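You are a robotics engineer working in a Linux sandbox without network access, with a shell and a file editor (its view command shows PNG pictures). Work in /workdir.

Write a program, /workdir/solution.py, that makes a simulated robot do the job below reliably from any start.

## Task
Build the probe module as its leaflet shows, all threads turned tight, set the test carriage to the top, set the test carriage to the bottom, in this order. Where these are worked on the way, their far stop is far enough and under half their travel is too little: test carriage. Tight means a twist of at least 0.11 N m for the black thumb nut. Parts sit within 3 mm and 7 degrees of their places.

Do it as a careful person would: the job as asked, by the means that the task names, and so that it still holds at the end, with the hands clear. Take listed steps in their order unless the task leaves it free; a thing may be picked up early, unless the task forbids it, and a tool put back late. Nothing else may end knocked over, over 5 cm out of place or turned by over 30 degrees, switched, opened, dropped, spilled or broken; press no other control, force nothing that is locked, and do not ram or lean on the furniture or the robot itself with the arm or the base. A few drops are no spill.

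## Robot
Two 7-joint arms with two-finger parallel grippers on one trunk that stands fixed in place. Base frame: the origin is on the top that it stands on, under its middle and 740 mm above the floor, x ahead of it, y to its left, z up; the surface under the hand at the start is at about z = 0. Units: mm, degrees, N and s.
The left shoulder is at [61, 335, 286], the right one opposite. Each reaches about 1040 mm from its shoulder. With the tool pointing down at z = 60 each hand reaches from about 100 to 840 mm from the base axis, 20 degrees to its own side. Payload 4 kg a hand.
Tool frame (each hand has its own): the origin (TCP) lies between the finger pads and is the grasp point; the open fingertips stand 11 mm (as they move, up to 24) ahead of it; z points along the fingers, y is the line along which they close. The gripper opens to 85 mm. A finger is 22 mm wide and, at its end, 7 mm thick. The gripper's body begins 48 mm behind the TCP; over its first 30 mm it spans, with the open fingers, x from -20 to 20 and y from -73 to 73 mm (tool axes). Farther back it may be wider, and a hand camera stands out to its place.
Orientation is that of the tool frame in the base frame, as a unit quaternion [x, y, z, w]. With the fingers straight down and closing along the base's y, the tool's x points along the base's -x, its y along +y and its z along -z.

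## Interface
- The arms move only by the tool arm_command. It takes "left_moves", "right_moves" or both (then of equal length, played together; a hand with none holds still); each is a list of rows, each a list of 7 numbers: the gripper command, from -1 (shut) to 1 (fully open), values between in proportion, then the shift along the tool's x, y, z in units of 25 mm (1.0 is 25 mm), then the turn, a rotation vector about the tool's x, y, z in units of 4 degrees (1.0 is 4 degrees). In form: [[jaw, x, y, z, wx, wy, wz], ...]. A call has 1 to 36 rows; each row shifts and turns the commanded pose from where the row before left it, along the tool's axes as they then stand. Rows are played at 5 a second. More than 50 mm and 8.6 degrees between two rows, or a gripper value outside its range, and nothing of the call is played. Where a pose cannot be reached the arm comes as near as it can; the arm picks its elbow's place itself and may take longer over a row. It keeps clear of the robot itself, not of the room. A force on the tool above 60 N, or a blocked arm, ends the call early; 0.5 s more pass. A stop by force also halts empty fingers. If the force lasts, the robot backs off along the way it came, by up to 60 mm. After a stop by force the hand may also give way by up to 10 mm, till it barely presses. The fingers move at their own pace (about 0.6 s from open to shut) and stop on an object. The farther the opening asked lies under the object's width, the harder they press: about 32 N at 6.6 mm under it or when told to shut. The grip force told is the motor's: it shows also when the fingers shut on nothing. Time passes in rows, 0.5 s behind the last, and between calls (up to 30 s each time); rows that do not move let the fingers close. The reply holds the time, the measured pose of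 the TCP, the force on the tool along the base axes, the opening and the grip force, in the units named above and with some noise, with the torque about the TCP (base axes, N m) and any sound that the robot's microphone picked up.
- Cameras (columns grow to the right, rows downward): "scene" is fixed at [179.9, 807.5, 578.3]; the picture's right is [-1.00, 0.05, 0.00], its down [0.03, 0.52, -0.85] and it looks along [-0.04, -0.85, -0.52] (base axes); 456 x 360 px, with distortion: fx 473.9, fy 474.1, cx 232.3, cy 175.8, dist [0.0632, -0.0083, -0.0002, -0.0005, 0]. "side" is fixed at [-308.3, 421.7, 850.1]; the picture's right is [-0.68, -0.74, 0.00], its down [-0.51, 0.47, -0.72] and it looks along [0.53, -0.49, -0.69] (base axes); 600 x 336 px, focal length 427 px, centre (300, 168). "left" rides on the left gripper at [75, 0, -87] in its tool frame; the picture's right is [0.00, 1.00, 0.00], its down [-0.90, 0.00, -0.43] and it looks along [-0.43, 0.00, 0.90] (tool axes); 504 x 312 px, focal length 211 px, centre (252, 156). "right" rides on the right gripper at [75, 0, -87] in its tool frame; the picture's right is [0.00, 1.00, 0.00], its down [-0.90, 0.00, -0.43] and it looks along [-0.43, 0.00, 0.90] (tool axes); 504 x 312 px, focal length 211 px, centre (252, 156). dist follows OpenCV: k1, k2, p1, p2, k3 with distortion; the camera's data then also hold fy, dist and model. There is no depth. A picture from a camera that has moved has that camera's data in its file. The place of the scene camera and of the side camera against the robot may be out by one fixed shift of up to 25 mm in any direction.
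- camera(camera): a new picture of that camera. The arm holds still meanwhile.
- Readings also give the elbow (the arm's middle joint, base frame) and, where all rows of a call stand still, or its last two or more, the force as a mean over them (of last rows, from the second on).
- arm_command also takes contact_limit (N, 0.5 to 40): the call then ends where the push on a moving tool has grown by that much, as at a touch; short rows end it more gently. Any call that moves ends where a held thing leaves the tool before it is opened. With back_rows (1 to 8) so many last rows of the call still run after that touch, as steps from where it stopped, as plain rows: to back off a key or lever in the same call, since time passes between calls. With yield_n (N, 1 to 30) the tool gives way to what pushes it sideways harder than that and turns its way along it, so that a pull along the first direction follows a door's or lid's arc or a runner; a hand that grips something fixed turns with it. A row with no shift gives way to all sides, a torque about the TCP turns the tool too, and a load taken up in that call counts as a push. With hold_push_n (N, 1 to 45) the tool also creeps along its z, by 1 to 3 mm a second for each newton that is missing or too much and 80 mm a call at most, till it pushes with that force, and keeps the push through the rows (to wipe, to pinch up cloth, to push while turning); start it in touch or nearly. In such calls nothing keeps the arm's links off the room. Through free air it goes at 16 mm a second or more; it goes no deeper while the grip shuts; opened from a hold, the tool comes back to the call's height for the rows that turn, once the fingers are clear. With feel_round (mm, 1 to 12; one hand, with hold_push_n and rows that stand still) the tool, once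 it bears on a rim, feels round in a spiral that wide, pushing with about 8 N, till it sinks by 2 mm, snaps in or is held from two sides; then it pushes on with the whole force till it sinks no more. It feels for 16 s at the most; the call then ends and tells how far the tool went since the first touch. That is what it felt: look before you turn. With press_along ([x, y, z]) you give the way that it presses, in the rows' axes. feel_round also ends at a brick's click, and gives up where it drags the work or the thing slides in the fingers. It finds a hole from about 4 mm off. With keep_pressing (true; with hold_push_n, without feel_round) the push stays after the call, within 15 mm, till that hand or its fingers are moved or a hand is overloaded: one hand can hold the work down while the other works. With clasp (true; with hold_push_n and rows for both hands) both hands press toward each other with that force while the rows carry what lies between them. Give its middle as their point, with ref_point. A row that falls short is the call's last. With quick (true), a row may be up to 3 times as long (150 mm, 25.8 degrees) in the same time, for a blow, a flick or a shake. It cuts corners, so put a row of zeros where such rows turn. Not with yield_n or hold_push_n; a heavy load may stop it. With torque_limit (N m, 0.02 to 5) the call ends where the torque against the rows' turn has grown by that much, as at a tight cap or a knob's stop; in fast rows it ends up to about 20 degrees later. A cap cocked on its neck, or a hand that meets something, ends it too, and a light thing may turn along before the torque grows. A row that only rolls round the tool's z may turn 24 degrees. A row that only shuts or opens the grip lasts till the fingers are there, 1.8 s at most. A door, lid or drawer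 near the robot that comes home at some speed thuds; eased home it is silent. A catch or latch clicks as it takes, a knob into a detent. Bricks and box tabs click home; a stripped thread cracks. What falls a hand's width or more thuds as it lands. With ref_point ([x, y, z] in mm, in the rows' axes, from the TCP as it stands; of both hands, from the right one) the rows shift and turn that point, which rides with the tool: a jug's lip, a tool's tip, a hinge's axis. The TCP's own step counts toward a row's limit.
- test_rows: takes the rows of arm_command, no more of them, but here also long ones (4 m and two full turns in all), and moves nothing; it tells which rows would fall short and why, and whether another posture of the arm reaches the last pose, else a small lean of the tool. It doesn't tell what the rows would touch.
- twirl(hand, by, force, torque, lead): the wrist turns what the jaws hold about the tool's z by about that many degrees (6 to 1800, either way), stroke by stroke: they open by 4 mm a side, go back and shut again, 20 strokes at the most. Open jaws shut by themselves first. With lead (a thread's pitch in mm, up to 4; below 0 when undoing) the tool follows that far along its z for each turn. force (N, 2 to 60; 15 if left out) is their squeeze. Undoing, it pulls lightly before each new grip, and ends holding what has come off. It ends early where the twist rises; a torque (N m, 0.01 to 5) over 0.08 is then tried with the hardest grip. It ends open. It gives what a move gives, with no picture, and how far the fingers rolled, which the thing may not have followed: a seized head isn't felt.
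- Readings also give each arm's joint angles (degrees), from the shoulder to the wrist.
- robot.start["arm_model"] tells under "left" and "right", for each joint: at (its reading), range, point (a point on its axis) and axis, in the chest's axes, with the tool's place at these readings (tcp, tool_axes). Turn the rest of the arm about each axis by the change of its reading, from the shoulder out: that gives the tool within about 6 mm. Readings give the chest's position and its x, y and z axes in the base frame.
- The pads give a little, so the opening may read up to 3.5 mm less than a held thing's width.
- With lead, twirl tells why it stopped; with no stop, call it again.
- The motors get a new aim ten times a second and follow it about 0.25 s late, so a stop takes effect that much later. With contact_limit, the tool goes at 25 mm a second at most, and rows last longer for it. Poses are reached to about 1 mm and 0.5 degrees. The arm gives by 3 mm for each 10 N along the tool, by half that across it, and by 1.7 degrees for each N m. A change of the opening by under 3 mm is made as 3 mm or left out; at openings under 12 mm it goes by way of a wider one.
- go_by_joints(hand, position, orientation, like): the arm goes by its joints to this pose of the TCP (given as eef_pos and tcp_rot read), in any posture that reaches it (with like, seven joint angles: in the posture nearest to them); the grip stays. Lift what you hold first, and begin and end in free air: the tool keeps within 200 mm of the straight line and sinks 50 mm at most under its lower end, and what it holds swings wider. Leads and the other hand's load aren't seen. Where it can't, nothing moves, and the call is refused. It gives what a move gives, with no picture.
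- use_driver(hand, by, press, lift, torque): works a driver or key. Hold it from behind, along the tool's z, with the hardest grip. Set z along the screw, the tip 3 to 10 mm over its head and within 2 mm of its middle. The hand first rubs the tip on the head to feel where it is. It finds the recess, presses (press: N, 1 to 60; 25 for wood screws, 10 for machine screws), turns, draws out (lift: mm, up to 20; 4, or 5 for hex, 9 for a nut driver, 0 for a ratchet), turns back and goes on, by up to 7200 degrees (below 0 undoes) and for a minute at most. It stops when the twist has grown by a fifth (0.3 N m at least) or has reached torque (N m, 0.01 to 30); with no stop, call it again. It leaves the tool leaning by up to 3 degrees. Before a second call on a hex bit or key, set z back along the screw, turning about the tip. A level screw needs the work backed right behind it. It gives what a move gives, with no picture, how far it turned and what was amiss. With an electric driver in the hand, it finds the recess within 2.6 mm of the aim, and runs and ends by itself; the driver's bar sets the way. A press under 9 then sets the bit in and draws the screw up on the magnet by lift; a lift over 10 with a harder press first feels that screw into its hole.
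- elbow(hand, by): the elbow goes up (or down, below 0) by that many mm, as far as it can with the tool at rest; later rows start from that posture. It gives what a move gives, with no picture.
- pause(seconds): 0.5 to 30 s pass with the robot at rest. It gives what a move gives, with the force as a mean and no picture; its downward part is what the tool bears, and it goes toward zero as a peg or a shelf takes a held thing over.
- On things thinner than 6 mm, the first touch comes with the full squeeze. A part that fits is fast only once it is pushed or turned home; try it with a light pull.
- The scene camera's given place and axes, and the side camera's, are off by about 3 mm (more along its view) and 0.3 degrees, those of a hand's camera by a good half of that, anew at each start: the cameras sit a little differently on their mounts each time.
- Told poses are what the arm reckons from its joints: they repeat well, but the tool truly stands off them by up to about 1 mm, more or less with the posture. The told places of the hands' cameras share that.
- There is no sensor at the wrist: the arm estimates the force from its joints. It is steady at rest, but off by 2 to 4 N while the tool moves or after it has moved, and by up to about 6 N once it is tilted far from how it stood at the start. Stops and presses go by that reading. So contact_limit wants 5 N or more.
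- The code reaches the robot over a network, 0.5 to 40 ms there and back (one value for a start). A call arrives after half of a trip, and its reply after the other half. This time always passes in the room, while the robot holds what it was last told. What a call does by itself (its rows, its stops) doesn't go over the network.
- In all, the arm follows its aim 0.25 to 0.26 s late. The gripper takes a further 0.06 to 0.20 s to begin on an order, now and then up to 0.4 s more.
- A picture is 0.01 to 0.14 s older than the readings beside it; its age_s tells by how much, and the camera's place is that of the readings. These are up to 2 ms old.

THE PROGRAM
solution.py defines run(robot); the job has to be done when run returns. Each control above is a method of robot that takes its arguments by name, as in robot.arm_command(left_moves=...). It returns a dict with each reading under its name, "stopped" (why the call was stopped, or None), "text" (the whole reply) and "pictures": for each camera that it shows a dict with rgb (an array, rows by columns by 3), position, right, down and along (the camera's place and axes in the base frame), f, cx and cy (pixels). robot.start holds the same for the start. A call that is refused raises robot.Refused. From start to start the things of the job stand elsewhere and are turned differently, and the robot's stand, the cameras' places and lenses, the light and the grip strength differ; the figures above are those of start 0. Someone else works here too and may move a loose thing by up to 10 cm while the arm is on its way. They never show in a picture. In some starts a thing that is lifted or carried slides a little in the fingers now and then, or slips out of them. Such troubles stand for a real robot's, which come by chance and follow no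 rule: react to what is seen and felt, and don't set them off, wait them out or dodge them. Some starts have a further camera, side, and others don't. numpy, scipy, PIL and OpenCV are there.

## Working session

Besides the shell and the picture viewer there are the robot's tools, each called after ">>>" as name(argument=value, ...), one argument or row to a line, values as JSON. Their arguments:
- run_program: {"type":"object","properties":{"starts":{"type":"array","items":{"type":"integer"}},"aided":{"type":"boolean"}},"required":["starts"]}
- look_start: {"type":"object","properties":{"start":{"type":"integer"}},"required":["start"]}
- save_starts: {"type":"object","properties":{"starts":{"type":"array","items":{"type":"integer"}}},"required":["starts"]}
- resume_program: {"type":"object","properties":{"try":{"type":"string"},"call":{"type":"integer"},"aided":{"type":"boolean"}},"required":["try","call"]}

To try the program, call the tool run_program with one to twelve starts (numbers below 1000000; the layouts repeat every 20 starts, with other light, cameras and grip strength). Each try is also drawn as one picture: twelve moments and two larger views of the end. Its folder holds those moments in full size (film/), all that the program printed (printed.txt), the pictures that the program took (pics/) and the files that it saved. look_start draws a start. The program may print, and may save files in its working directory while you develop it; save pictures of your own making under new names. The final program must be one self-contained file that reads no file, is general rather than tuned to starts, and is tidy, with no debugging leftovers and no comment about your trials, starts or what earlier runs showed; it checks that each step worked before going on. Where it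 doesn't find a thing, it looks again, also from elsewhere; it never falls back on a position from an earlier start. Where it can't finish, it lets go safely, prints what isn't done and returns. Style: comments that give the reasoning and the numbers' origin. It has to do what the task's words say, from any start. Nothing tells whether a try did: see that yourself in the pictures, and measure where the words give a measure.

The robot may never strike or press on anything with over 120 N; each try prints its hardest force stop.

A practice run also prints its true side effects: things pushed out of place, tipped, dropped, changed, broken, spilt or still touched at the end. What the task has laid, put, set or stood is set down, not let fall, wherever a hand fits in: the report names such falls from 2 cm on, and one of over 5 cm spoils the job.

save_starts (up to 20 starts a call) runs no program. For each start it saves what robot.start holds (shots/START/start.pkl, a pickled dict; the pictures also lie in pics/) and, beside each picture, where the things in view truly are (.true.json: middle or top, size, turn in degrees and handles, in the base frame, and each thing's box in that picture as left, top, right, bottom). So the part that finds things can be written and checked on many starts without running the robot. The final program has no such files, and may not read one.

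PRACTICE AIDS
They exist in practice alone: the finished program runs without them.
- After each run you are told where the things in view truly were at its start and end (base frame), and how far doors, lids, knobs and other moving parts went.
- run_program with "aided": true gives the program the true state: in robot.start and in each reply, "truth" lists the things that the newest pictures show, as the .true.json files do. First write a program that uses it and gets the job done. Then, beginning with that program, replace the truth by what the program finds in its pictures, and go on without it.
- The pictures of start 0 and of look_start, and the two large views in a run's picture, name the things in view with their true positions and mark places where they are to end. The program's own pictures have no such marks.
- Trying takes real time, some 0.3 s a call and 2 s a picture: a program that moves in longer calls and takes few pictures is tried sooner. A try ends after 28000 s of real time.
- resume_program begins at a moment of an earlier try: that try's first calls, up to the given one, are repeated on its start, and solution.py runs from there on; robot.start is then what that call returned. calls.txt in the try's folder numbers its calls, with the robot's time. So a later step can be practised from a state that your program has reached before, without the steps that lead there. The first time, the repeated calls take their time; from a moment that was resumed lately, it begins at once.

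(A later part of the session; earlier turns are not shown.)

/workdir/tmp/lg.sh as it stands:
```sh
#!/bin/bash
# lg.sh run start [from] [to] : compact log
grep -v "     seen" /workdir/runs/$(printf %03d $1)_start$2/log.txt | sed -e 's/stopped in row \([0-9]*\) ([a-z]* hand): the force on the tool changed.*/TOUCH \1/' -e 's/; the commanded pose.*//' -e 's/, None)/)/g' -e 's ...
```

```bash
cd /workdir && wc -l dev/*.py && cat dev/job.py
```

```text
   337 dev/arm.py
    45 dev/base0.py
     6 dev/build.py
    65 dev/chain.py
    47 dev/dbg.py
    13 dev/e1.py
    35 dev/e10.py
    36 dev/e11.py
    19 dev/e12.py
    30 dev/e13.py
    16 dev/e14.py
    43 dev/e2.py
    29 dev/e3.py
    34 dev/e4.py
    10 dev/e5.py
   101 dev/e6.py
    13 dev/e7.py
    11 dev/e8.py
    15 dev/e9.py
     2 dev/ed.py
   415 dev/find.py
    67 dev/ft.py
   250 dev/geom.py
    13 dev/head.py
   865 dev/job.py
    91 dev/kin.py
   150 dev/models.py
   216 dev/see.py
   136 dev/shape.py
  3110 total


# ----------------------------------------------------------------------------- ways to take hold

HOVER = STUD_TOP + 14    # the height of a part's underside while it is lined up over the plate


def grasps(part, tipped, lows, pitches, asides):
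    """Tool poses that pinch a part so that it can be put down resting `tipped`, each with a cost.

    The fingertips are then at one of the heights `lows`; `asides` shift them across the part.
    """
    kind, body = part.kind, part.shape.solids[0]
    rest, floor = resting(kind, tipped), part.foot
    centre = rest @ body.centre
    axis = part.pose @ (body.centre + np.arange(0.25 - body.half[2], body.half[2], 0.5)[:, None] * UP)
    t = fingertip(width(kind))
    corners = np.array([[11, 0, t], [-11, 0, t]])
    # The turns about the part's axis that leave it the same; for a round one, from that at which the fingers close level.
    turns = np.arange(0, 360.0, min(kind.period, 180) or 15) + (0 if kind.period else bearing(part.pose.R[2]))
    for spin, yaw in lattice(turns, [0, 180]) if tipped else lattice([0], turns):
        frame = part.pose.turned(spin) @ rest.inverse    # rides with the part, and is level once it rests so
        for pitch in pitches:
            R = pointing(yaw, float(pitch))
            lean, slope = angle(frame.R @ R[:, 2], -UP), abs(UP @ frame.R @ R[:, 1])
            if lean > 66 or slope > (0.7 if part.views else 0.15):
                continue
            for low in lows:
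                for aside in asides:
                    p = centre - (t - 10) * R[:, 2] + aside * turn(UP, yaw) @ X
                    p[2] = low - (corners @ R.T)[:, 2].min()
                    tool = frame @ Pose(p, R)
                    tool = tool.shifted(max(0, floor + 1.8 - (tool @ corners)[:, 2].min()) * UP)
                    x, _, z = (tool.inverse @ axis).T
                    held = 0.5 * ((np.abs(x) < 9.5) & (z < t - 1)).sum()    # mm of its length that lie between the pads
                    if held > 4 or kind is BOARD and part.lying:
                        yield tool, lean / 5 + 10 * slope + abs(aside) / 2 + max(0, 7 - held) + abs(low - lows[0]) / 4


def back(pose, by):
    return pose @ Pose([0, 0, -by])


def way_out(part, tool):
    """The tool poses that take a part away: straight up from the module, else off its ground and back along the fingers."""
    if part.aloft:
        return [tool.shifted(max(HOVER - part.foot, 20) * share * UP) for share in (0.5, 1)]
    rise = (17 if part.in_holder else 2) * UP
    return [back(tool, by).shifted(rise) for by in (0, 50, 120)]


# ----------------------------------------------------------------------------- the job

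AWKWARD = 30.0    # a grasp that costs more than this is very flat or very tight
RAISED = 65.0    # the carriage is lifted by this much to get at what lies under it: less than half its travel


class Job:
    def __init__(self, robot):
        if DBG.job: self.__dict__ = DBG.job; return  #dbg
        robot = Spy(robot)  #dbg
        self.link = Link(robot)
        DBG.link = self.link  #dbg
        self.arms = [Arm(self.link, name) for name in ("left", "right")]
        self.bench = Bench([Thing(MAST, Pose())] + [Thing(ARM_FOOT, Pose(arm.chain.shoulder)) for arm in self.arms])
        self.holder_shift = np.zeros(3)    # how far the holder has been slid from its place
        self.tries = []    # the tool poses that have been looked or grasped from in this step
        self.fallen = []    # the parts that have fallen and not been looked for since
        self.checked = []    # those that have been seen to sit in their places

    # ---- getting about

    def other(self, arm):
        return self.arms[arm is self.arms[0]]

    def back_off(self, arm, things):
        """Gets a hand clear: up or back along its fingers, and once it is above the studs, to wherever there is room."""
        stations, lift = [arm.pose], self.bench.raised if self.bench.stand else 0
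        while len(stations) < 8 and hand_gaps(arm.hand, stations[-1:], things, arm.load, LOOSE_TOP)[0] < SPARE:
            here, ways = stations[-1], [UP]
            if hand_gaps(arm.hand, [here], [], arm.load, STUD_TOP + lift)[0] > 5:
                ways += [unit(way) for way in lattice([-1, 0, 1], [-1, 0, 1], [0, 1]) if way[:2].any()]
            if not arm.part or here.p[2] < PLATE + lift:
                ways.append(-here.z)
            ways = [here.way_to(here.shifted(25 * way), 5, 8) for way in ways]
            stations.append(max(ways, key=lambda way: np.minimum(clearance(arm.hand, way, things), SPARE).sum())[-1])
        note('  back off',[p.p.round() for p in stations])  #dbg
        arm.slide(*stations, pace=(15, 8))

    def travel(self, arm, posture, things):
        """Takes an arm to a posture. Its way by the joints is not exactly known, so that has to begin in the clear."""
        if hand_gaps(arm.hand, [arm.pose], things, arm.load, LOOSE_TOP)[0] < ROOM:
            self.back_off(arm, things)
        travel(arm, posture, things + self.other(arm).as_things())

    def park(self, arm, things):
        if np.abs(arm.joints - PARKED)[:6].max() > 2:
            self.travel(arm, PARKED, things)
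        arm.busy = False

    def begin(self, plan, things=None):
        """Takes an arm to the first pose of a plan, with the other one out of its way."""
        arm, things = plan.arm, things or self.bench.things()
        self.park(self.other(arm), things)
        arm.busy = True
        if not arm.part and arm.asked > plan.opening + 20:
            arm.set_opening(plan.opening)
        arm.balked.append(plan.posture)
        self.travel(arm, plan.posture, things)
        if not arm.part:
            arm.asked = plan.opening
        arm.slide(plan.route[0])
        arm.balked.pop()

    @staticmethod
    def is_at(plan):
        return plan.arm.busy and np.abs(plan.posture - plan.arm.joints).max() < 12

    def tried(self, tool):
        """How often a pose within 45 mm and 21 degrees of this one has been tried in this step."""
        return sum(np.linalg.norm(tool.p - other.p) < 45 and np.trace(tool.R.T @ other.R) > 2.87 for other in self.tries)

    # ---- looking

    def survey(self):
        """Looks the whole bench over from above the height of anything on it."""
        # Nothing is known yet, so the hands stay high and the elbows within 110 mm outside the shoulders.
        unknown = [box(100, 900, -600, 700, 0, 290), box(-400, 900, -600, self.arms[1].chain.shoulder[1] - 110, 0, 1200),
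                   box(600, 900, -600, 700, 0, 1200)]
        things = self.bench.fixed + [Thing(Shape([solid], 400), Pose()) for solid in unknown]
        views = [arm.look() for arm in self.arms]
        for arm in self.arms:
            if arm.pose.p[2] < 345:
                arm.slide(arm.pose.shifted((345 - arm.pose.p[2]) * UP))
        for shift in (0, 80):
            for arm in self.arms:
                for x, y, yaw in ((220, 250, -90), (420, 250, -90), (420, 20, -90), (220, 20, -90), (300, 130, 0)):
                    pose = Pose([x + shift, arm.side * (y + shift), 335], pointing(arm.side * yaw))
                    if plan := cheapest([Option(0, [pose], 85)], [arm], things):
                        self.begin(plan, things)
                        views.append(arm.look())
            if self.bench.find_stand(views):
                return self.bench.update(views, REACHED)
        raise Trouble("the test stand was not found")

    def view_of(self, spot, things, earlier=()):
        """A view of a spot and the ground about it, or None; from elsewhere each time, and well apart from `earlier` views."""
        ground = lattice([-20, 0, 20], [-20, 0, 20], [0]) + [*spot[:2], spot[2] if spot[2] > PLATE else 8]
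        ground = ground[np.min([thing.distance(ground) for thing in self.bench.steady], 0) > 3]
        options = []
        for yaw, pitch, distance in lattice(np.arange(0, 360, 30), [0, 20, 40], [210, 240, 280]) if len(ground) else ():
            # The spot is to show 12 degrees above the picture's middle, clear of the fingers.
            R, line = pointing(yaw, pitch), pointing(yaw, pitch + 13)[:, 2]
            camera = ground.mean(0) - distance * line
            hidden = 1 - in_sight(camera, ground, self.bench.steady).mean()
            alike = sum(max(0, 45 - angle(line, spot - view.camera.p)) for view in earlier)
            tool = Pose(camera - R @ self.arms[0].nominal.p, R)
            options.append(Option(25 * hidden + pitch / 20 + distance / 50 + alike / 3 + 6 * self.tried(tool), [tool], 60))
        plan = cheapest(options, self.arms, things)
        if not plan:
            return None
        note('INSPECT',np.round(spot),plan.arm.name,round(plan.route[0].yaw),round(180-plan.route[0].tilt),round(plan.cost,1))  #dbg
        self.tries += plan.route
        self.begin(plan, things)
        return plan.arm.look()

    def inspect(self, spot, sought=None):
        if view := self.view_of(spot, self.bench.things()):
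            self.bench.update([view], square(spot, 170), sought)

    def look_under(self, fallen):
        """Looks for a part that has fallen, from four sides: it may have come to rest on anything, at any angle."""
        bench, views = self.bench, []
        bench.sightings = [part for part in bench.sightings if part is not fallen]
        spot = np.array([*fallen.middle[:2], support(fallen.middle, bench.steady, fallen.middle[2] + 10) + 10])
        # Till it is found, it may stand up anywhere about that spot.
        shroud = Thing(Shape([rod(70, 0, spot[2] + 90)], 15), Pose(spot * [1, 1, 0]))
        for _ in range(4):
            if view := self.view_of(spot, bench.things() + [shroud], views):
                views.append(view)
        if len(views) > 1:
            bench.find_fallen(fallen.kind, views, spot)
        # The spring and the board are held so lightly that it may have knocked them out.
        if bench.carriage.distance(spot) < 70 and bench.wanted(COVER):
            self.checked = [part for part in self.checked if part.kind not in (SPRING, BOARD)]

    def look_again(self, part):
        if part.views:
            self.look_under(part)
        else:
            self.inspect(part.middle, part.kind)

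    def locate(self, kind):
        """A likely sighting of a kind. Hints are followed up by turns with a search under the plate and from the hand outward."""
        bench = self.bench
        for again in (False, True):
            hand = max(self.arms, key=lambda arm: arm.busy).pose.p * [1, 1, 0]
            spots = sorted(lattice(np.arange(110, 600, 200), np.arange(-330, 400, 170), [0]), key=lambda spot: np.linalg.norm(spot - hand))
            spots = [*bench.stand @ np.array([[-35.0, 0, 0], [45, 0, 0]]), *spots]
            followed, searched = [], 0
            while searched < len(spots):
                hints = sorted((part for part in bench.sightings if part.kind is kind), key=lambda part: -part.score)
                if bench.best(kind) and bench.best(kind).score > LIKELY:
                    return bench.best(kind)
                hints = [part.middle for part in hints if sum(np.linalg.norm(part.middle - spot) < 25 for spot in followed) < 2]
                if hints and len(followed) <= searched:
                    followed.append(hints[0])
                    self.inspect(hints[0], kind)
                else:
                    self.inspect(spots[searched], kind)
                    searched += 1
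            if not again and bench.raised < 10:
                self.move_carriage(RAISED)
        raise Lost(f"the {kind.name} was not found")

    # ---- taking a part

    def place_options(self, kind, grip, x):
        """Ways to bring a part that is held like this home: a pose beside the plate, one above the seat, and the seat.

        Views from the first two give the plate's depth.
        """
        for yaw, side in lattice(np.arange(0, 360, kind.period or 15), [-1, 1]):
            home = self.bench.carriage.pose @ Pose([x, 0, kind.seat], turn(UP, yaw)) @ grip.inverse
            above = home.shifted((HOVER - kind.seat) * UP)
            beside = above.shifted(side * (48 + width(kind) / 2) * self.bench.stand.R[:, 1])
            yield Option(abs(wrap(home.yaw - self.bench.stand.yaw, 180)) / 30, [beside, above, home], round(width(kind)) + 7)

    def plan_place(self, arm, kind, grip, x, things):
        return cheapest(self.place_options(kind, grip, x), [arm], things)

    def plan_aside(self, arm, kind, grip, tipped, things, near, count):
        """A way to stand a part that is held like this on a free spot of the bench, one of so many about a point."""
        if kind is BOARD and not tipped:
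            homes = [holder.pose @ grip.inverse for holder in things if holder.shape is HOLDER.shape]
            return cheapest([Option(0, [down.shifted(90 * UP), down], 46) for down in homes], [arm], things)
        spots = self.bench.stand @ lattice(np.arange(-160, 41, 40), np.arange(-200, 181, 40), [0])
        spots = spots[spots[:, 0] > 140]
        room = np.min([thing.distance(spots + z * UP) for thing in things for z in (10, 45)], 0) - kind.shape.radius
        merit = np.linalg.norm(spots - near * [1, 1, 0], axis=1) / 100 + np.maximum(70 - room, 0) / 8
        opening, options = min(round(width(kind)) + 14, 85), []
        # A part that sits deeper in the fingers than planned is let go a millimetre or two above the bench.
        spin = bearing(grip.R[2])    # about the part's axis, so that the hand is on its upper side if it is laid down
        held = resting(kind, tipped) @ grip.turned(spin - wrap(spin, min(kind.period, 180) or 1)).inverse
        held = held.shifted(np.clip(1.5 - hand_gaps(gripper(opening), [held], [])[0], 0, 4) * UP)
        for i in [i for i in np.argsort(merit) if room[i] > 25][:count]:
            # The hand that rights a lying part comes from its top, so that should point away from the stand.
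            outward = np.sign((self.bench.stand.inverse @ spots[i])[1]) * self.bench.stand.R[:, 1]
            for yaw in np.arange(0, 360.0, 30):
                down = Pose(spots[i], turn(UP, yaw)) @ held
                cost = merit[i] + 5 * bool(tipped) * (1 - (down @ grip).z @ outward)
                options.append(Option(cost, [down.shifted(90 * UP), down], opening))
        return cheapest(options, [arm], things)

    def plan_pick(self, part, x):
        """How to take a part for its seat at x, and how it is to rest if it must be put down first (else None).
< truncated lines 287-617 >
...ote('  pressed',(arm.pose.p-touch.p).round(1),arm.force)  #dbg
        arm.ease()
        arm.slide(above, pace=(15, 8))

    def excess(self, part):
        """Looks at a part on the plate from the side: by how many mm does it stand too high? None if it is not there."""
        bench, options = self.bench, []
        spot, mount = part.middle, self.arms[0].nominal
        for side, yaw, pitch in lattice([-120, -105, -90, -75, -60, 60, 75, 90, 105, 120], np.arange(0, 360, 30), [0, 25]):
            # From 45 degrees above, a millimetre of height makes most of a pixel.
            eye, R = spot + 150 * (bench.stand.R @ turn(UP, side) @ X + UP), pointing(yaw, pitch)
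            right, down, depth = (spot - eye) @ R @ mount.R
            if abs(right) < 0.9 * depth and -0.5 * depth < down < 0.15 * depth:
                best = 115 if part.kind is BOARD else 90    # from right beside it, the board would be seen edge-on
                tool = Pose(eye - R @ mount.p, R)
                options.append(Option(abs(abs(side) - best) / 10 + 6 * self.tried(tool), [tool], 36))
        plan = cheapest(options, self.arms, bench.things())
        if not plan:
            raise Trouble(f"there is no view of the {part.kind.name}")
        self.tries += plan.route
        self.begin(plan)
        view = plan.arm.look()
        others = bench.things(part)
        # One view leaves the distance open, but that is the same for the part as for the plate.
        carriage = refine(bench.carriage, [view], bench.things(bench.carriage), [1.1, 1.1, 0.3, 0.01, 0.01, 0.1], search=1.6)
        seen = Thing(part.shape, carriage @ bench.carriage.pose.inverse @ part.pose)
        shifts = lattice([-0.7, 0, 0.7], [0], np.arange(-2.5, 24, 0.5))
        # Upright edges tell nothing of the height, so each edge counts by how far it moves when the part is raised.
        edges = view.outline(seen, others)
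        weights = np.abs((unit(view.project(edges.points + UP) - edges.pixels) * edges.normals).sum(1))
        scores = view.agreement(edges, shifts) @ weights / max(weights.sum(), 15) if len(weights) else np.zeros(len(shifts))
        keep('check',dict(call=DBG.calls,kind=part.kind.name,pose=(seen.pose.p,seen.pose.R),camera=(view.camera.p,view.camera.R)))  #dbg
        # Rings along a part, such as the spring's coils, repeat; the seat is given the benefit of the doubt.
        best = (scores * np.where(shifts[:, 2] < 2, 1, 0.85)).argmax()
        seen.pose = seen.pose.shifted(shifts[best])
        score = scores[best] * (0.3 + 0.7 * paint_share(seen, [Cues(view, bench.steady)], others))
        note('CHECK',part.kind.name,shifts[best],round(scores[best],2),round(score,2),'else',shifts[(scores*(shifts[:,2]>2.9)).argmax()],(scores*(shifts[:,2]>2.9)).max().round(2),(carriage.p-bench.carriage.pose.p).round(1),plan.arm.name,round(plan.route[0].yaw),part.middle.round(1),true(part.kind.name,part.middle))  #dbg
        return shifts[best, 2] if score > HINT else None

    def check(self, part):
        """Makes sure that a part that has been put in sits in its place; one that stands proud is pressed down first."""
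        excess = self.excess(part)
        if excess is None or excess > 2:
            excess = self.excess(part)
        if excess is not None and excess > 2 and part.kind is not NUT:
            self.press_home(part, excess)
            excess = self.excess(part)
        if excess is None:
            self.bench.seated.remove(part)
            raise Dropped(part)
        if excess > 2:
            # A nut that stands proud is turned again; any other part is loose again.
            part.pose, part.score = part.pose.shifted(excess * UP), SURE
            if part.kind is not NUT:
                self.bench.seated.remove(part)
                self.bench.sightings.append(part)
            raise Trouble(f"the {part.kind.name} does not sit in its place")
        self.checked.append(part)

    def tighten(self, nut, x):
        """Screws a nut down onto the cover, stroke by stroke, till it is tight."""
        bench, options = self.bench, []
        rise = (NUT.low + fingertip(width(NUT))) * UP
        to_go = nut.pose.p[2] - bench.raised - NUT_TIGHT
        for yaw, sweep in lattice(np.arange(0, 360, 15), [180, 120]):
            grip = Pose(nut.pose.p + rise, pointing(yaw))
            route = [grip.shifted(19 * UP - 1.5 * x * bench.stand.R[:, 0]), grip.shifted(19 * UP), grip]
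            route += [grip.shifted(-to_go * UP).turned(a) for a in np.linspace(0, sweep, 5)[1:]]
            options.append(Option(1500 / sweep, route, 27))
        plan = cheapest(options, self.arms, bench.things(nut))
        if not plan:
            raise Trouble("there is no room to turn the thumb nut")
        arm, (_, above, grip, *_, end) = plan.arm, plan.route
        note('TIGHTEN',arm.name,round(grip.yaw),round(end.yaw),round(plan.cost,1),plan.posture.round())  #dbg
        self.begin(plan)
        views = [arm.look()]
        arm.slide(above)
        self.sight_stand(views + [arm.look()])
        grip = Pose(nut.pose.p + rise, grip.R)
        if arm.feel_to((grip, 5)) and arm.pose.p[2] > grip.p[2] + 2.5:
            raise Trouble("the fingers met something on their way to the thumb nut")

        def rolled(pose):
            return wrap(grip.yaw - pose.yaw - 150) + 150

        def roll(pose, by):
            return [pose.turned(a) for a in np.linspace(0, by, int(abs(by) / 23.5) + 2)]

        def stroke(by, **limit):
            """Shuts, turns, opens and turns back; tells whether the turn was stopped, and how far it went."""
            arm.asked = 0
            # A first row that stands still lasts till the fingers are shut or open. The hand then bears down a little,
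            # or it would lift the carriage by the nut.
            stopped = arm.play([arm.aim] + roll(arm.aim.shifted(-1.5 * UP), by), **limit)
            if arm.opening < width(NUT) - 5:
                raise Trouble("the thumb nut is not between the fingers")
            advance = max(rolled(arm.pose), 10) / 360 * THREAD_PITCH
            nut.pose = nut.pose.shifted(-np.clip(to_go, 0, advance) * UP)
            note('  stroke',round(to_go-advance,2),(arm.pose.p-nut.pose.p-rise).round(1),round(rolled(arm.pose)),arm.opening,arm.force,arm.reading('moment'))  #dbg
            arm.asked = plan.opening
            arm.play(roll(arm.aim, -rolled(arm.aim)) + [Pose(nut.pose.p + rise, grip.R)], rest=0)
            if to_go < .5 and TRACE_NUT: arm.look(); note('    nut',true('nut',nut.middle))  #dbg
            return bool(stopped), advance

        # The wrist's torque reading wanders by 0.15 N m, so the nut is taken to be down once three strokes have been
        # stopped by a rise of 0.3 N m, or else once it has been given two turns more than it should need.
        stops = 0
        while stops < 3 and to_go > -2 * THREAD_PITCH:
            stopped, advance = stroke(rolled(end), **({"torque_limit": 0.3} if to_go < THREAD_PITCH / 2 else {}))
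            stops, to_go = stops + stopped, to_go - advance
        # The last stroke goes on till the pads slip on the nut: that takes 0.14 N m with a grip of 22 N, 0.25 with 39 N.
        stroke(rolled(end))
        arm.slide(above, pace=(15, 8))

    @property
    def to_build(self):
        return [(kind, x) for kind, x in STEPS if not self.checked or self.bench.seated_at(kind, x) not in self.checked]

    def build_on(self):
        """The next step of the leaflet, from wherever it has got to. What has fallen onto the module goes first."""
        bench = self.bench
        in_the_way = [part.kind for part in bench.loose if part.aloft]
        if COVER in in_the_way and self.to_build[0][0] is not COVER:
            if not self.move_aside(bench.best(COVER)):
                raise Trouble("the cover cannot be taken off the module")
            return
        kind, x = min(self.to_build, key=lambda step: step[0] not in in_the_way or step[0] is COVER)
        if arm := self.fetch(kind, x):
            self.place(arm, x)
        part = bench.seated_at(kind, x)
        if kind is NUT:
            self.tighten(part, x)
        elif kind.push > 15:
            self.press_home(part, 2)
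        self.check(part)
        self.tries.clear()
        self.return_holder()

    def return_holder(self):
        """Slides the holder back as far as there is room, if it has been moved by much: within 50 mm it counts as in place."""
        for _ in range(3):
            off = np.linalg.norm(self.holder_shift)
            if off > 35:
                with suppress(Blocked):
                    self.slide_holder([self.holder_shift * (left / off - 1) for left in (0, 10, 20, 30)])

    # ---- the carriage

    def plan_carriage(self, heights):
        """A way to take the carriage by its handle, and to go to these heights with it."""
        bench, options = self.bench, []
        bare = Thing(Shape(CARRIAGE.solids[:-1], 2.5), bench.carriage.pose)
        for yaw, lean, outward in lattice([90, -90], [10, 20, 30, 45], [0, 7, 14, 20]):
            # The fingers close across the handle, and lean away from the module.
            R = bench.stand.R @ pointing(yaw, lean * np.sign(yaw))
            tool = Pose(bench.carriage.pose @ (HANDLE - outward * Y) - (fingertip(15) - 9) * R[:, 2], R)
            ends = [tool.shifted((height - bench.raised) * UP) for height in (max(heights), heights[-1])]
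            route = [back(tool, 110), back(tool, 50), tool, *ends, back(ends[-1], 110)]
            for opening in (32, 24):
                gap = clearance(gripper(opening), along(route[:3]), [bare] + bench.seated).min()
                if gap > 2:
                    options.append(Option(lean / 15 + outward / 4 + max(0, 10 - gap) + (opening < 30), route, opening))
        return cheapest(options, self.arms, bench.things(bench.carriage, *bench.seated))

    def move_carriage(self, *heights):
        """Takes the carriage by its handle to each of these heights in turn; it is eased against the stops at the ends."""
        bench, handle = self.bench, self.bench.stand @ HANDLE
        for attempt in range(4):
            if plan := self.plan_carriage(heights):
                break
            # What is in the way may only have been seen badly.
            if attempt == 2:
                self.clear_about(handle)
            self.inspect(handle)
        else:
            raise Blocked("there is no way to the carriage's handle")
        arm, before = plan.arm, bench.carriage.pose
        note('CARRIAGE',heights,arm.name,round(plan.route[2].yaw),round(180-plan.route[2].tilt),(before.inverse@plan.route[2]).p.round(1),plan.opening,round(plan.cost,1),plan.posture.round())  #dbg
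        self.begin(plan)
        views = [arm.look()]
        arm.slide(plan.route[1])
        self.sight_stand(views + [arm.look()])
        tool = bench.carriage.pose @ before.inverse @ plan.route[2]
        arm.slide(back(tool, 30))
        if arm.feel_to((tool, 5)) and np.linalg.norm(arm.pose.p - tool.p) > 3:
            raise Trouble("the fingers met something on their way to the handle")
        arm.set_opening(0)
        note('  shut',arm.opening,(arm.pose.p-tool.p).round(1),arm.force)  #dbg
        reached = []
        if 11 < arm.opening < 18:
            below = arm.pose.p[2] - bench.raised
            for height in heights:
                way = np.sign(height - bench.raised)
                goal = Pose([*tool.p[:2], below + height], tool.R)
                legs = [(goal.shifted(-8 * way * UP), 5), (goal.shifted(4 * way * UP), 2)] if height in (0, TRAVEL) else [(goal, 5)]
                touched = arm.feel_to(*legs, limit=15)
                self.link.call("pause", seconds=1.0)
                bench.move_carriage(bench.carriage.pose.shifted((np.clip(arm.pose.p[2] - below, 0, TRAVEL) - bench.raised) * UP))
                note('  moved',round(bench.raised,1),touched,arm.force,arm.opening)  #dbg
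                arm.look(); note('  truth',true('carriage'))  #dbg
                reached.append(abs(bench.raised - height) < 3)
            # The hand gives way after a touch, and takes the carriage with it.
            if heights[-1] == 0:
                arm.press(4)
            arm.ease()
        arm.set_opening(plan.opening)
        arm.slide(back(arm.aim, 50), pace=(15, 8))
        views = [arm.look()]
        arm.slide(back(arm.aim, 60))
        self.sight_stand(views + [arm.look()])
        note('  truth',true('carriage'))  #dbg
        if not (reached and all(reached) and abs(bench.raised - heights[-1]) < 3):
            self.inspect(handle)
            raise Trouble("the carriage did not go where it should")

    # ---- the whole

    def recover(self):
        """After trouble: gets the hands clear and empty, and finds what has fallen."""
        for arm in self.arms:
            if arm.busy:
                if not arm.part and arm.asked == 0:
                    arm.set_opening(min(arm.opening + 10, 85))
                self.back_off(arm, self.bench.things() if self.bench.stand else [])
            if arm.part:
                self.set_aside(arm)
        while self.fallen:
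            self.look_under(self.fallen[0])
            self.fallen.pop(0)

    def persist(self, step):
        """Tries a step till it goes without trouble, up to five times."""
        why = None
        for _ in range(5):
            try:
                if why:
                    self.recover()
                return step()
            except Lost:
                raise
            except Trouble as trouble:
                why = str(trouble)
                if isinstance(trouble, Dropped):
                    self.fallen.append(trouble.part)
            note('TROUBLE',why); DBG.troubles+=1  #dbg
            if DBG.troubles>MAX_TROUBLES: raise Lost('practice: '+why)  #dbg
        raise Trouble(why)

    def finish(self):
        self.fallen.clear()
        self.recover()
        for arm in self.arms:
            if self.bench.stand:
                self.park(arm, self.bench.things())


def run(robot):
    restore(robot)  #dbg
    job = Job(robot)
    try:
        if job.bench.stand: job.survey = lambda: None  #dbg
        job.persist(job.survey)
        # A step is done over if a falling part may have undone it.
        for _ in range(2 * len(STEPS)):
            if job.to_build:
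                save(job)  #dbg
                job.persist(job.build_on)
        if job.to_build:
            raise Trouble("parts kept coming out again")
        save(job)  #dbg
        job.persist(lambda: job.move_carriage(TRAVEL, 0))
    except Trouble as trouble:
        left = [f"the {kind.name}" for kind, _ in job.to_build] + ["the carriage's run to the top and the bottom"]
        print(f"Stopped, because {trouble}. Not done: {', '.join(left)}.")
    try:
        job.persist(job.finish)
    except Trouble as trouble:
        print(f"The hands are not clear, because {trouble}.")
    note('END',len(job.to_build))  #dbg
```

```bash
cd /workdir && sed -n 222,560p dev/job.py
```

```text
        """
        for yaw, side in lattice(np.arange(0, 360, kind.period or 15), [-1, 1]):
            home = self.bench.carriage.pose @ Pose([x, 0, kind.seat], turn(UP, yaw)) @ grip.inverse
            above = home.shifted((HOVER - kind.seat) * UP)
            beside = above.shifted(side * (48 + width(kind) / 2) * self.bench.stand.R[:, 1])
            yield Option(abs(wrap(home.yaw - self.bench.stand.yaw, 180)) / 30, [beside, above, home], round(width(kind)) + 7)

    def plan_place(self, arm, kind, grip, x, things):
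        return cheapest(self.place_options(kind, grip, x), [arm], things)

    def plan_aside(self, arm, kind, grip, tipped, things, near, count):
        """A way to stand a part that is held like this on a free spot of the bench, one of so many about a point."""
        if kind is BOARD and not tipped:
            homes = [holder.pose @ grip.inverse for holder in things if holder.shape is HOLDER.shape]
            return cheapest([Option(0, [down.shifted(90 * UP), down], 46) for down in homes], [arm], things)
        spots = self.bench.stand @ lattice(np.arange(-160, 41, 40), np.arange(-200, 181, 40), [0])
        spots = spots[spots[:, 0] > 140]
        room = np.min([thing.distance(spots + z * UP) for thing in things for z in (10, 45)], 0) - kind.shape.radius
        merit = np.linalg.norm(spots - near * [1, 1, 0], axis=1) / 100 + np.maximum(70 - room, 0) / 8
        opening, options = min(round(width(kind)) + 14, 85), []
        # A part that sits deeper in the fingers than planned is let go a millimetre or two above the bench.
        spin = bearing(grip.R[2])    # about the part's axis, so that the hand is on its upper side if it is laid down
        held = resting(kind, tipped) @ grip.turned(spin - wrap(spin, min(kind.period, 180) or 1)).inverse
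        held = held.shifted(np.clip(1.5 - hand_gaps(gripper(opening), [held], [])[0], 0, 4) * UP)
        for i in [i for i in np.argsort(merit) if room[i] > 25][:count]:
            # The hand that rights a lying part comes from its top, so that should point away from the stand.
            outward = np.sign((self.bench.stand.inverse @ spots[i])[1]) * self.bench.stand.R[:, 1]
            for yaw in np.arange(0, 360.0, 30):
                down = Pose(spots[i], turn(UP, yaw)) @ held
                cost = merit[i] + 5 * bool(tipped) * (1 - (down @ grip).z @ outward)
                options.append(Option(cost, [down.shifted(90 * UP), down], opening))
        return cheapest(options, [arm], things)

    def plan_pick(self, part, x):
        """How to take a part for its seat at x, and how it is to rest if it must be put down first (else None).

        With no x, it is only to be put elsewhere.
        """
        kind, things = part.kind, self.bench.things(part)

        def attempt(tipped, ways, onward):
            options = [Option(cost + extra + 10 * self.tried(tool), [back(tool, 120), back(tool, 50), tool],
                              min(round(width(kind)) + room, 85))
                       for tool, cost in ways for room, extra in ((14, 0), (7, 3))]
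            known = {}

            def further(arm, plan):
                grip = plan.route[-1].inverse @ part.pose
                skin = part.pose @ part.shape.skin
                shown = max(in_sight(tool @ arm.mount.p, skin, things).mean() for tool in plan.route[:2])
                if part.aloft:
                    clear = clearance(gripper(plan.opening), along(plan.route[-1:] + way_out(part, plan.route[-1])), things).min() > 0
                else:
                    room = clearance(part.shape, [tool @ grip for tool in along(way_out(part, plan.route[-1]))], things)
                    clear = shown > 0.6 and room.min() > min(room[0], 2) - 1
                if not clear:
                    return np.inf
                # Grips that differ by a turn of the part that leaves it the same are put down in the same way.
                key = (arm, kind is BOARD and grip.R[1, 1] > 0, *np.round(grip.p), *np.round(grip.z, 1))
                if key not in known:
                    known[key] = onward(arm, grip)
                return 6 * (1 - shown) + known[key].cost / 2 if known[key] else np.inf

            return cheapest(options, self.arms, things, further)

        if x is not None and self.bench.raised < 10:
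            pitches = range(-45, 46, 15) if kind.period > 90 else range(-30, 31, 15)
            ways = grasps(part, 0, (kind.low, kind.low + 2.5, kind.low + 8), pitches, (0, -4, 4))
            if plan := attempt(0, ways, lambda arm, grip: self.plan_place(arm, kind, grip, x, things)):
                return plan, None
        if part.in_holder:
            return None, None
        # A hand can right a part by a quarter turn at most. One that is upside down, or lies the wrong way, is laid down first.
        for tipped in (0, *kind.rests[:part.pose.tilt > 20]):
            lows = sorted({max(1.8, kind.low + by) for by in (8, 0, -8, -16)}, key=lambda low: abs(low - kind.low))
            ways = grasps(part, tipped, [1.8, 5] if tipped else lows, (0, 15, 30, 35, 45, -15, -30, -45, -55, -60, -65), (0, -6, 6))
            if plan := attempt(tipped, ways, lambda arm, grip: self.plan_aside(arm, kind, grip, tipped, things, part.middle, 8)):
                return plan, tipped
        return None, None

    def fetch(self, kind, x):
        """Takes a part of this kind so that it can be brought home; gives that arm, or None if it is found to be there."""
        bench, seen, stuck = self.bench, [], 0
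        for _ in range(16):
            if bench.seated_at(kind, x):
                return None
            part = self.locate(kind)
            if bench.raised > 10 and not bench.by_carriage(part):
                self.move_carriage(0)
            plan, tipped = self.plan_pick(part, x)
            note('PLAN',kind.name,part.middle.round(1),round(part.pose.tilt),round(part.pose.yaw),round(part.score,2),*((plan.arm.name,'yaw',round(plan.route[-1].yaw),'lean',round(180-plan.route[-1].tilt),'open',plan.opening,'cost',round(plan.cost,1),'tipped',tipped,plan.posture.round()) if plan else ['none']),true(kind.name,part.middle))  #dbg
            if not plan or plan.cost > AWKWARD and stuck < 2:
                # It may only have been seen badly, so it is looked at again before room is made.
                stuck += 1
                if stuck % 2 == 0:
                    self.make_room(part, stuck // 2)
                self.look_again(part)
                seen = []
            elif not (seen and self.is_at(plan)):
                self.begin(plan)
                seen = [plan.arm.look()]
                bench.update(seen, square(part.middle, 120), kind)
            else:
                taken, seen = self.pick(part, plan, seen), []
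                if taken and tipped is None:
                    return plan.arm
                if taken:
                    self.set_aside(plan.arm, tipped)
                    if bench.raised > 10:
                        self.move_carriage(0)
        raise Trouble(f"the {kind.name} could not be taken")

    def make_room(self, part, attempt):
        """Gets out of a hand's way what may hinder it at a part: by turns the carriage, and the nearest loose thing."""
        bench = self.bench
        with suppress(Blocked):
            if part.in_holder and attempt % 2:
                self.clear_holder(part)
            elif bench.by_carriage(part) and attempt % 2:
                self.move_carriage(RAISED if bench.raised < 10 else 0)
            else:
                self.clear_about(part.middle, part)

    def clear_about(self, spot, *but):
        """Puts the loose thing that stands nearest to a spot elsewhere, unless it is somebody else's."""
        near = [part for part in self.bench.loose if part.kind is not STRANGER and part not in but
                and 3 < part.distance(spot) < 60 and not part.in_holder]
        for part in sorted(near, key=lambda part: part.distance(spot)):
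            note('CLEAR',part.kind.name,part.middle.round())  #dbg
            if part.kind is HOLDER:
                shifts = 30 * turn(UP, np.arange(0, 360.0, 30)) @ X
                return self.slide_holder(sorted(shifts, key=lambda shift: -part.distance(spot - shift))[:4])
            if self.move_aside(part):
                break
        return None

    def move_aside(self, part):
        """Has a go at putting a part elsewhere; tells whether there was a way to."""
        plan, tipped = self.plan_pick(part, None)
        if plan:
            self.begin(plan)
            if self.pick(part, plan, [plan.arm.look()]):
                self.set_aside(plan.arm, tipped)
        return bool(plan)

    def take_hold(self, part, plan, views):
        """Shuts the fingers on a part after a second look from nearer; tells whether it is between them."""
        arm, bench, kind = plan.arm, self.bench, part.kind
        far, near, tool = plan.route[:3]
        others, grip = bench.things(part), tool.inverse @ part.pose
        self.tries.append(tool)
        arm.asked = plan.opening
        arm.slide(far, near)
        views = views + [arm.look()]
        there = bench.confirm(part, views)
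        tool = part.pose @ grip.inverse
        if not there or hand_gaps(arm.hand, [tool], others)[0] < -0.5:
            arm.slide(far)
            self.look_again(part)
            return False
        arm.slide(back(tool, 45))
        if arm.feel_to((tool, 5)) and np.linalg.norm(arm.pose.p - tool.p) > 2.5:
            raise Trouble(f"the fingers met something on their way to the {kind.name}")
        if kind is BOARD and part.foot < 1 and part.lying:
            # Its edges are only 2 mm over the bench, so the fingertips go right down.
            arm.press(6)
        # Shutting centres the part between the fingers.
        grip.p[[0, 2]] = (arm.pose.inverse @ part.pose).p[[0, 2]]
        arm.set_opening(0)
        note('  shut',arm.opening,arm.reading('gripper_force'),(arm.pose.p-tool.p).round(1),arm.force)  #dbg
        bench.sightings = [other for other in bench.sightings if not other.overlaps(part)]
        if not -4 < arm.opening - width(kind) < 2.5:
            arm.set_opening(min(max(plan.opening, arm.opening + 8), 85))
            arm.slide(near, far, pace=(15, 8))
            self.look_again(part)
            return False
        arm.grip = grip
        self.tries.pop()
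        return True

    def pick(self, part, plan, views):
        """Takes a part and lifts it clear; tells whether it is in the hand."""
        if not self.take_hold(part, plan, views):
            return False
        arm, grip, others = plan.arm, plan.arm.grip, self.bench.things(part)
        arm.part, tool = part, arm.aim
        # The part still stands on the bench, so its height is known, and one view tells where it is across the pads.
        view = arm.look()
        self.see_load(arm,View({'rgb':view.rgb,'f':view.f,'cx':view.centre[0]+.5,'cy':view.centre[1]+.5},view.camera,view.own),view.tool)  #dbg
        seen = refine(Thing(part.shape, view.tool @ grip), [view], others, [2, 0.2, 0.01, 0.01, 0.01, 0.01], view.tool.R, 2.4)
        arm.grip = view.tool.inverse @ seen
        note('  grip',(arm.grip.p-grip.p).round(1))  #dbg
        *near, far = way_out(part, tool)
        if not part.aloft:
            arm.slide(*near, pace=(8, 8))
        elif arm.feel_to((near[0], 4), limit=12):
            # It is jammed; a pull would only lift the carriage.
            self.let_go(arm, plan.opening)
            raise Dropped(part)
        arm.slide(far)
        self.see_load(arm)  #dbg
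        return True

    def slide_holder(self, shifts):
        """Slides the holder along the bench by one of these shifts; the earlier ones are preferred."""
        bench, holder = self.bench, self.locate(HOLDER)
        load = [part for part in bench.loose if part.kind is BOARD and holder.distance(part.middle) < 12]
        things = bench.things(holder, *load)
        options = []
        for rank, shift in enumerate(shifts):
            room = clearance(holder.shape, along([holder.pose, holder.pose.shifted(shift)]), things)
            if room.min() > min(room[0], 4) - 0.5:
                for tool, cost in grasps(holder, 0, [HOLDER.low], range(-45, 46, 15), [0]):
                    route = [back(tool, 120), back(tool, 50), tool, tool.shifted(shift), back(tool.shifted(shift), 60)]
                    options.append(Option(cost + 3 * np.sqrt(rank), route, 50))
        plan = cheapest(options, self.arms, things)
        if not plan:
            raise Blocked("the holder cannot be moved")
        arm, shift = plan.arm, plan.route[3].p - plan.route[2].p
        note('HOLDER',holder.pose.p.round(),shift,arm.name,round(plan.cost,1))  #dbg
        self.begin(plan)
        if self.take_hold(holder, plan, [arm.look()]):
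            before = arm.pose.p
            arm.feel_to((arm.aim.shifted(shift + 0.5 * UP), 4), limit=10)
            shift = (arm.pose.p - before) * [1, 1, 0]
            for part in (holder, *load):
                part.pose = part.pose.shifted(shift)
            bench.sightings.append(holder)
            self.holder_shift = self.holder_shift + shift
            arm.ease()
            arm.set_opening(plan.opening)
            arm.slide(back(arm.aim, 60), pace=(15, 8))

    def clear_holder(self, board):
        """Slides the holder to where a hand has room to take the board straight from above."""
        things = [thing for thing in self.bench.things(board) if thing.shape is not HOLDER.shape]
        tools = [tool for tool, _ in grasps(board, 0, [BOARD.low], [0], [0])]
        shifts = lattice(np.arange(-120, 121, 10), np.arange(-120, 121, 10), [0])
        room = np.max([clearance(gripper(50), [tool.shifted(shift + z * UP) for shift in shifts for z in (0, 40, 80)], things)
                       .reshape(-1, 3).min(1) for tool in tools], 0)
        self.slide_holder(sorted(shifts[(room > 10) & shifts.any(1)], key=np.linalg.norm)[:40])

    def see_load(self, arm, v=None, t=None):
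        """A view past the load."""
        view = v or arm.look()
        if v: view.tool = t  #dbg
        load = Thing(arm.part.shape, view.tool @ arm.grip)
        out = []  #dbg
        for sp in ([3,.3,.01,.01,.01,.01],[3,.3,3,.01,4,.01]):  #dbg
            p = refine(load,[view],[],sp,view.tool.R); d = view.tool.inverse @ p  #dbg
            out += [(d.p-arm.grip.p).round(1),Rotation.from_matrix(d.R@arm.grip.R.T).as_rotvec(degrees=True)[1].round(1),match(Thing(load.shape,p),[view])[0].round(2)]  #dbg
        note('  in hand',match(load,[view])[0].round(2),*out,'w',arm.opening,'true',[((np.array(t[0])-load.middle)@view.tool.R,t[1]) for t in true(arm.part.kind.name,load.middle)])  #dbg
        keep('hand',dict(call=DBG.calls,kind=arm.part.kind.name,grip=(arm.grip.p,arm.grip.R),tool=(view.tool.p,view.tool.R),camera=(view.camera.p,view.camera.R),opening=arm.opening,true=true(arm.part.kind.name,load.middle)))  #dbg
        view.own.append(load)
        return view

    # ---- putting a part down

    def let_go(self, arm, opening):
        part, arm.part = arm.part, None
        part.pose = arm.pose @ arm.grip
        arm.ease()
        arm.set_opening(opening)
        return part

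    def set_aside(self, arm, tipped=0):
        """Stands the load on a free spot of the bench, which is looked at first; if need be far off, or on another side."""
        kind = arm.part.kind
        for looked in range(4):
            plans = (self.plan_aside(arm, kind, arm.grip, rest, self.bench.things(), arm.part.middle, count)
                     for rest in dict.fromkeys((tipped, 0, *kind.rests)) for count in (8, 60))
            if not (plan := next(filter(None, plans), None)):
                break
            above, down = plan.route
            note('ASIDE',down.p.round(),round(down.yaw),round(180-down.tilt),plan.posture.round())  #dbg
            if looked and self.is_at(plan):
                arm.slide(above, down.shifted(15 * UP), pace=(20, 8))
                arm.feel_to((down.shifted(3 * UP), 4), (down.shifted(-6 * UP), 1), limit=5)
                note('  down',(arm.pose.p-down.p).round(1),arm.force)  #dbg
                self.let_go(arm, plan.opening)
                rest = down @ arm.grip
                self.bench.sightings.append(Part(kind, rest.shifted(-Thing(kind.shape, rest).foot * UP), SURE + 0.1))
                return arm.slide(down.shifted(30 * UP), above, pace=(15, 8))
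            self.begin(plan)
            self.bench.update([self.see_load(arm)], square((down @ arm.grip).p, 120))
        raise Trouble(f"there is no free spot for the {kind.name}")

    def sight_stand(self, views):
        """Fits the carriage to views from this posture; they share the arm's small errors, which so drop out."""
        bench = self.bench
        before = bench.carriage.pose  #dbg
        bench.move_carriage(refine(bench.carriage, views, bench.things(bench.carriage), [1.1, 1.1, 0.7, 0.01, 0.01, 0.2], search=1.6))
        note('  stand',(bench.carriage.pose.p-before.p).round(1),bench.carriage.pose.p.round(1),round(bench.carriage.pose.yaw,2),match(bench.carriage,views,bench.things(bench.carriage))[0].round(2))  #dbg

    def insert(self, arm, home):
        """Lowers the load toward its seat, feeling for the way in where it catches; tells whether it got there."""
        kind = arm.part.kind
        mouth = kind.mouth - kind.seat

        def excess():
            return arm.pose.p[2] - home.p[2]

        def up(by):
            return Pose([*arm.aim.p[:2], home.p[2] + by], home.R)

        arm.feel_to((up(mouth + 3), 5), (up(mouth - 3), 1.5), (up(2), 4), (up(-2), 1.2))
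        note('  insert',(arm.pose.p-home.p).round(1),arm.force)  #dbg
        slack = 5 if kind is WHEEL else 2.2
        if excess() > slack:
            # A chamfer often takes it in by itself.
            arm.press(7, rows=10)
            note('  nudge',(arm.pose.p-home.p).round(1),arm.force)  #dbg
        for _ in range(2):
            if excess() > slack:
                arm.press(9, rows=3, feel_round=2 if kind is BOARD else 4)
                note('  feel',(arm.pose.p-home.p).round(1),arm.force)  #dbg
                arm.ease()
        # The pads hold a little over 20 N by friction.
        arm.press(min(kind.push, 15))
        note('  press',(arm.pose.p-home.p).round(1),arm.force)  #dbg
        # It may have slid down in the fingers; 3 mm past the mouth it stays in when let go, and is then checked by eye.
        # The board also goes all the way down beside its slot, 4.9 mm off.
        return excess() < min(mouth - 3, 8) and np.linalg.norm((arm.pose.p - home.p)[:2]) < (2.5 if kind is BOARD else 6)

    def place(self, arm, x):
        """Brings the load to its seat; if it will not go in, it is set aside."""
        bench, kind = self.bench, arm.part.kind
        for _ in range(3):
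            plan = self.plan_place(arm, kind, arm.grip, x, bench.things())
            if not plan:
                break
            note('PLACE',kind.name,'yaw',round(plan.route[2].yaw),'cost',round(plan.cost,1),plan.posture.round())  #dbg
            self.begin(plan)
            views = [self.see_load(arm)]
            arm.slide(plan.route[1])
            views.append(self.see_load(arm))
            before = bench.carriage.pose
            self.sight_stand(views)
            _, above, home = [bench.carriage.pose @ before.inverse @ pose for pose in plan.route]
```

```bash
cd /workdir && W=190 tmp/lg.sh 36 26 | head -170
```

```text
0#0] CASE {'first': 0, 'drops': ['beside', 'travel', 'beside']}
0#0] STEP 11
0#0] PLAN guide bush [408. 150. 10.] 0 -77 0.8 left yaw 13 lean 0 open 36 cost 10.1 tipped None [3. 26. -33. 109. 18. 50. 122.] []
10#5] PLAN guide bush [407.9 150. 10. ] 0 -77 0.83 left yaw 15 lean 0 open 36 cost 4.8 tipped None [3. 26. -33. 109. 18. 50. 120.] [([408, 150, 10], 0, -77.0)]
14#7] near 0.84 [0.05 0.13 0.53 0.06 0.21] [0.85] [407.8 150.2 10. ] 0.0 -77.0 [([408, 150, 10], 0, -77.0)]
19#10] shut 22.0 29.3 [-0.1 0.1 -0.1] [-0.4 1.1 1.9]
19#11] in hand 0.57 [0.6 0.1 0. ] -0.0 0.61 [0.2 0.1 0.2] -1.7 0.66 w 22.0 true [([-0.16, 0.52, 0.3 ], 0)]
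19#11] grip [0.6 0.1 0. ]
22#14] in hand 0.67 [0.3 0. -0. ] -0.0 0.71 [-1.2 0.1 1.1] -2.3 0.74 w 22.0 true [([0.16, 0.03, 0.51], 0)]
22#14] PLACE guide bush yaw 2 cost 7.5 [17. 19. -44. 115. 17. 52. 108.]
25#17] in hand 0.65 [0.4 0.1 -0. ] -0.0 0.68 [-0.9 -0. 0.7] -2.3 0.71 w 22.0 true [([0.31, 0.08, 0.42], 0)]
25#18] > arm_command heard: thud
27#18] INJECT guide bush beside [-25. 29. 156.]
27#18] TROUBLE the guide bush fell
28#19] back off [[271., 34., 182.]]
29#20] INSPECT [270. 34. 65.] left 0 0 4.9
29#20] back off [[271., 34., 182.], [271., 34., 207.]]
33#24] INSPECT [270. 34. 65.] left 120 20 9.1
41#28] INSPECT [270. 34. 65.] left -150 20 6.9
46#32] INSPECT [270. 34. 65.] right -60 40 12.7
46#32] back off [[280., 43., 185.], [280., 43., 210.]]
67#39] FOUND guide bush [-31.7 2.1 65.7] 94 -106 0.42 foot 54.3 level 0 next 0.29 [263.3 7.1 65.7] [([263, 7, 66], 90, -18.0)]
67#39] PLAN guide bush [263.3 7.1 65.7] 94 -106 0.62 none [([263, 7, 66], 90, -18.0)]
67#39] INSPECT [263. 7. 65.] right -120 0 5.4
86#43] INSPECT [263. 7. 65.] right 120 40 8.0
91#47] INSPECT [263. 7. 65.] right 60 20 8.5
100#51] INSPECT [263. 7. 65.] right -30 40 12.0
100#51] back off [[259., -5., 185.], [259., -5., 210.]]
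114#57] FOUND guide bush [-31.1 1.9 66.1] 79 -106 0.38 foot 55.5 level 0 next 0.29 [263.9 6.9 66.1] [([263, 7, 66], 90, -18.0)]
114#57] PLAN guide bush [263.9 6.9 66.1] 79 -106 0.62 none [([263, 7, 66], 90, -18.0)]
114#57] INSPECT [264. 7. 65.] right -150 0 5.5
134#61] INSPECT [264. 7. 65.] right -30 20 10.1
141#64] INSPECT [264. 7. 65.] right 60 20 9.5
147#67] INSPECT [264. 7. 65.] left -120 40 15.5
166#73] FOUND guide bush [-30.9 2.2 65.8] 89 -110 0.43 foot 55.0 level 0 next 0.3 [264.1 7.2 65.8] [([263, 7, 66], 90, -18.0)]
166#73] PLAN guide bush [264.1 7.2 65.8] 89 -110 0.63 none [([263, 7, 66], 90, -18.0)]
166#73] INSPECT [264. 7. 65.] left 150 0 5.3
186#77] INSPECT [264. 7. 65.] left 60 40 8.6
191#81] INSPECT [264. 7. 65.] left -60 20 9.0
199#85] INSPECT [264. 7. 65.] left 30 20 17.1
206#89] FOUND guide bush [-31.9 2.2 66.3] 92 -111 0.41 foot 55.2 level 0 next 0.31 [263.1 7.2 66.3] [([263, 7, 66], 90, -18.0)]
206#89] PLAN guide bush [263.1 7.2 66.3] 92 -111 0.62 none [([263, 7, 66], 90, -18.0)]
206#89] INSPECT [263. 7. 65.] left 90 0 4.8
224#93] INSPECT [263. 7. 65.] left -120 20 9.1
232#97] INSPECT [263. 7. 65.] left 150 20 13.2
238#101] INSPECT [263. 7. 65.] left -30 20 13.0
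246#105] FOUND guide bush [-32. 1.6 66. ] 92 -106 0.45 foot 54.8 level 0 next 0.31 [263. 6.6 66. ] [([263, 7, 66], 90, -18.0)]
246#105] PLAN guide bush [263. 6.6 66. ] 92 -106 0.65 none [([263, 7, 66], 90, -18.0)]
246#105] INSPECT [263. 7. 65.] left 30 0 6.9
264#108] INSPECT [263. 7. 65.] left -150 20 10.0
274#112] INSPECT [263. 7. 65.] left 120 20 10.8
279#116] INSPECT [263. 7. 65.] left -60 20 14.0
289#120] FOUND guide bush [-31.9 2. 65.7] 91 -109 0.37 foot 54.7 level 0 next 0.31 [263.1 7. 65.7] [([263, 7, 66], 90, -18.0)]
289#120] PLAN guide bush [263.1 7. 65.7] 91 -109 0.62 none [([263, 7, 66], 90, -18.0)]
289#120] INSPECT [263. 7. 65.] left 180 0 6.5
309#124] INSPECT [263. 7. 65.] left 30 20 12.8
317#127] INSPECT [263. 7. 65.] left 90 40 14.0
321#130] INSPECT [263. 7. 65.] left -120 40 14.4
327#134] FOUND guide bush [-31.9 2. 66.4] 92 -107 0.42 foot 55.3 level 0 next 0.3 [263.1 7. 66.4] [([263, 7, 66], 90, -18.0)]
327#134] PLAN guide bush [263.1 7. 66.4] 92 -107 0.62 none [([263, 7, 66], 90, -18.0)]
327#134] INSPECT [263. 7. 65.] left 150 0 6.7
346#137] INSPECT [263. 7. 65.] left -90 20 11.9
352#140] INSPECT [263. 7. 65.] left 30 40 15.1
361#144] INSPECT [263. 7. 65.] left 90 20 16.1
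366#148] FOUND guide bush [-31.9 2. 66.1] 91 -110 0.37 foot 55.2 level 0 next 0.31 [263.1 7. 66.1] [([263, 7, 66], 90, -18.0)]
366#148] PLAN guide bush [263.1 7. 66.1] 91 -110 0.62 none [([263, 7, 66], 90, -18.0)]
366#148] INSPECT [263. 7. 65.] left 120 0 6.1
384#151] INSPECT [263. 7. 65.] left -90 20 12.9
392#154] INSPECT [263. 7. 65.] left 60 40 16.7
401#158] INSPECT [263. 7. 65.] left 0 20 14.6
407#162] FOUND guide bush [-32. 1.9 65.9] 92 -105 0.44 foot 54.8 level 0 next 0.27 [263. 6.9 65.9] [([263, 7, 66], 90, -18.0)]
407#162] PLAN guide bush [263. 6.9 65.9] 92 -105 0.64 none [([263, 7, 66], 90, -18.0)]
407#162] INSPECT [263. 7. 65.] left 60 0 6.3
424#165] INSPECT [263. 7. 65.] left -60 20 15.2
431#169] INSPECT [263. 7. 65.] left -150 20 18.3
444#173] INSPECT [263. 7. 65.] left 120 20 18.9
450#177] FOUND guide bush [-31.7 1.9 66. ] 92 -109 0.4 foot 54.9 level 0 next 0.31 [263.3 6.9 66. ] [([263, 7, 66], 90, -18.0)]
450#177] PLAN guide bush [263.3 6.9 66. ] 92 -109 0.62 none [([263, 7, 66], 90, -18.0)]
450#177] INSPECT [263. 7. 65.] left 180 0 7.1
470#180] INSPECT [263. 7. 65.] left 60 20 15.0
477#183] INSPECT [263. 7. 65.] left -30 20 14.7
483#186] INSPECT [263. 7. 65.] right -90 40 19.7
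495#191] FOUND guide bush [-31.4 1.9 65.2] 91 -105 0.37 foot 54.3 level 0 next 0.32 [263.6 6.9 65.2] [([263, 7, 66], 90, -18.0)]
495#191] PLAN guide bush [263.6 6.9 65.2] 91 -105 0.62 none [([263, 7, 66], 90, -18.0)]
495#191] INSPECT [264. 7. 65.] right -60 0 6.8
513#194] INSPECT [264. 7. 65.] right 150 20 15.2
522#198] INSPECT [264. 7. 65.] right -30 40 16.6
529#202] INSPECT [264. 7. 65.] right 60 20 17.8
545#208] FOUND guide bush [-31.4 2.5 65.2] 91 -105 0.41 foot 54.2 level 1 next 0.32 [263.6 7.5 65.2] [([263, 7, 66], 90, -18.0)]
545#208] PLAN guide bush [263.6 7.5 65.2] 91 -105 0.62 none [([263, 7, 66], 90, -18.0)]
545#208] INSPECT [264. 8. 65.] right -30 0 7.4
564#211] INSPECT [264. 8. 65.] right -60 40 15.8
569#214] INSPECT [264. 8. 65.] right 120 40 14.7
576#218] INSPECT [264. 8. 65.] right -150 0 14.5
580#221] FOUND guide bush [-31.6 1.8 65.1] 84 -108 0.44 foot 54.3 level 1 next 0.33 [263.4 6.8 65.1] [([263, 7, 66], 90, -18.0)]
580#221] PLAN guide bush [263.4 6.8 65.1] 84 -108 0.64 none [([263, 7, 66], 90, -18.0)]
580#221] INSPECT [263. 7. 65.] right -120 0 6.4
598#224] INSPECT [263. 7. 65.] right 0 20 16.2
604#227] INSPECT [263. 7. 65.] right 90 20 20.1
616#230] INSPECT [263. 7. 65.] right -120 20 23.1
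```

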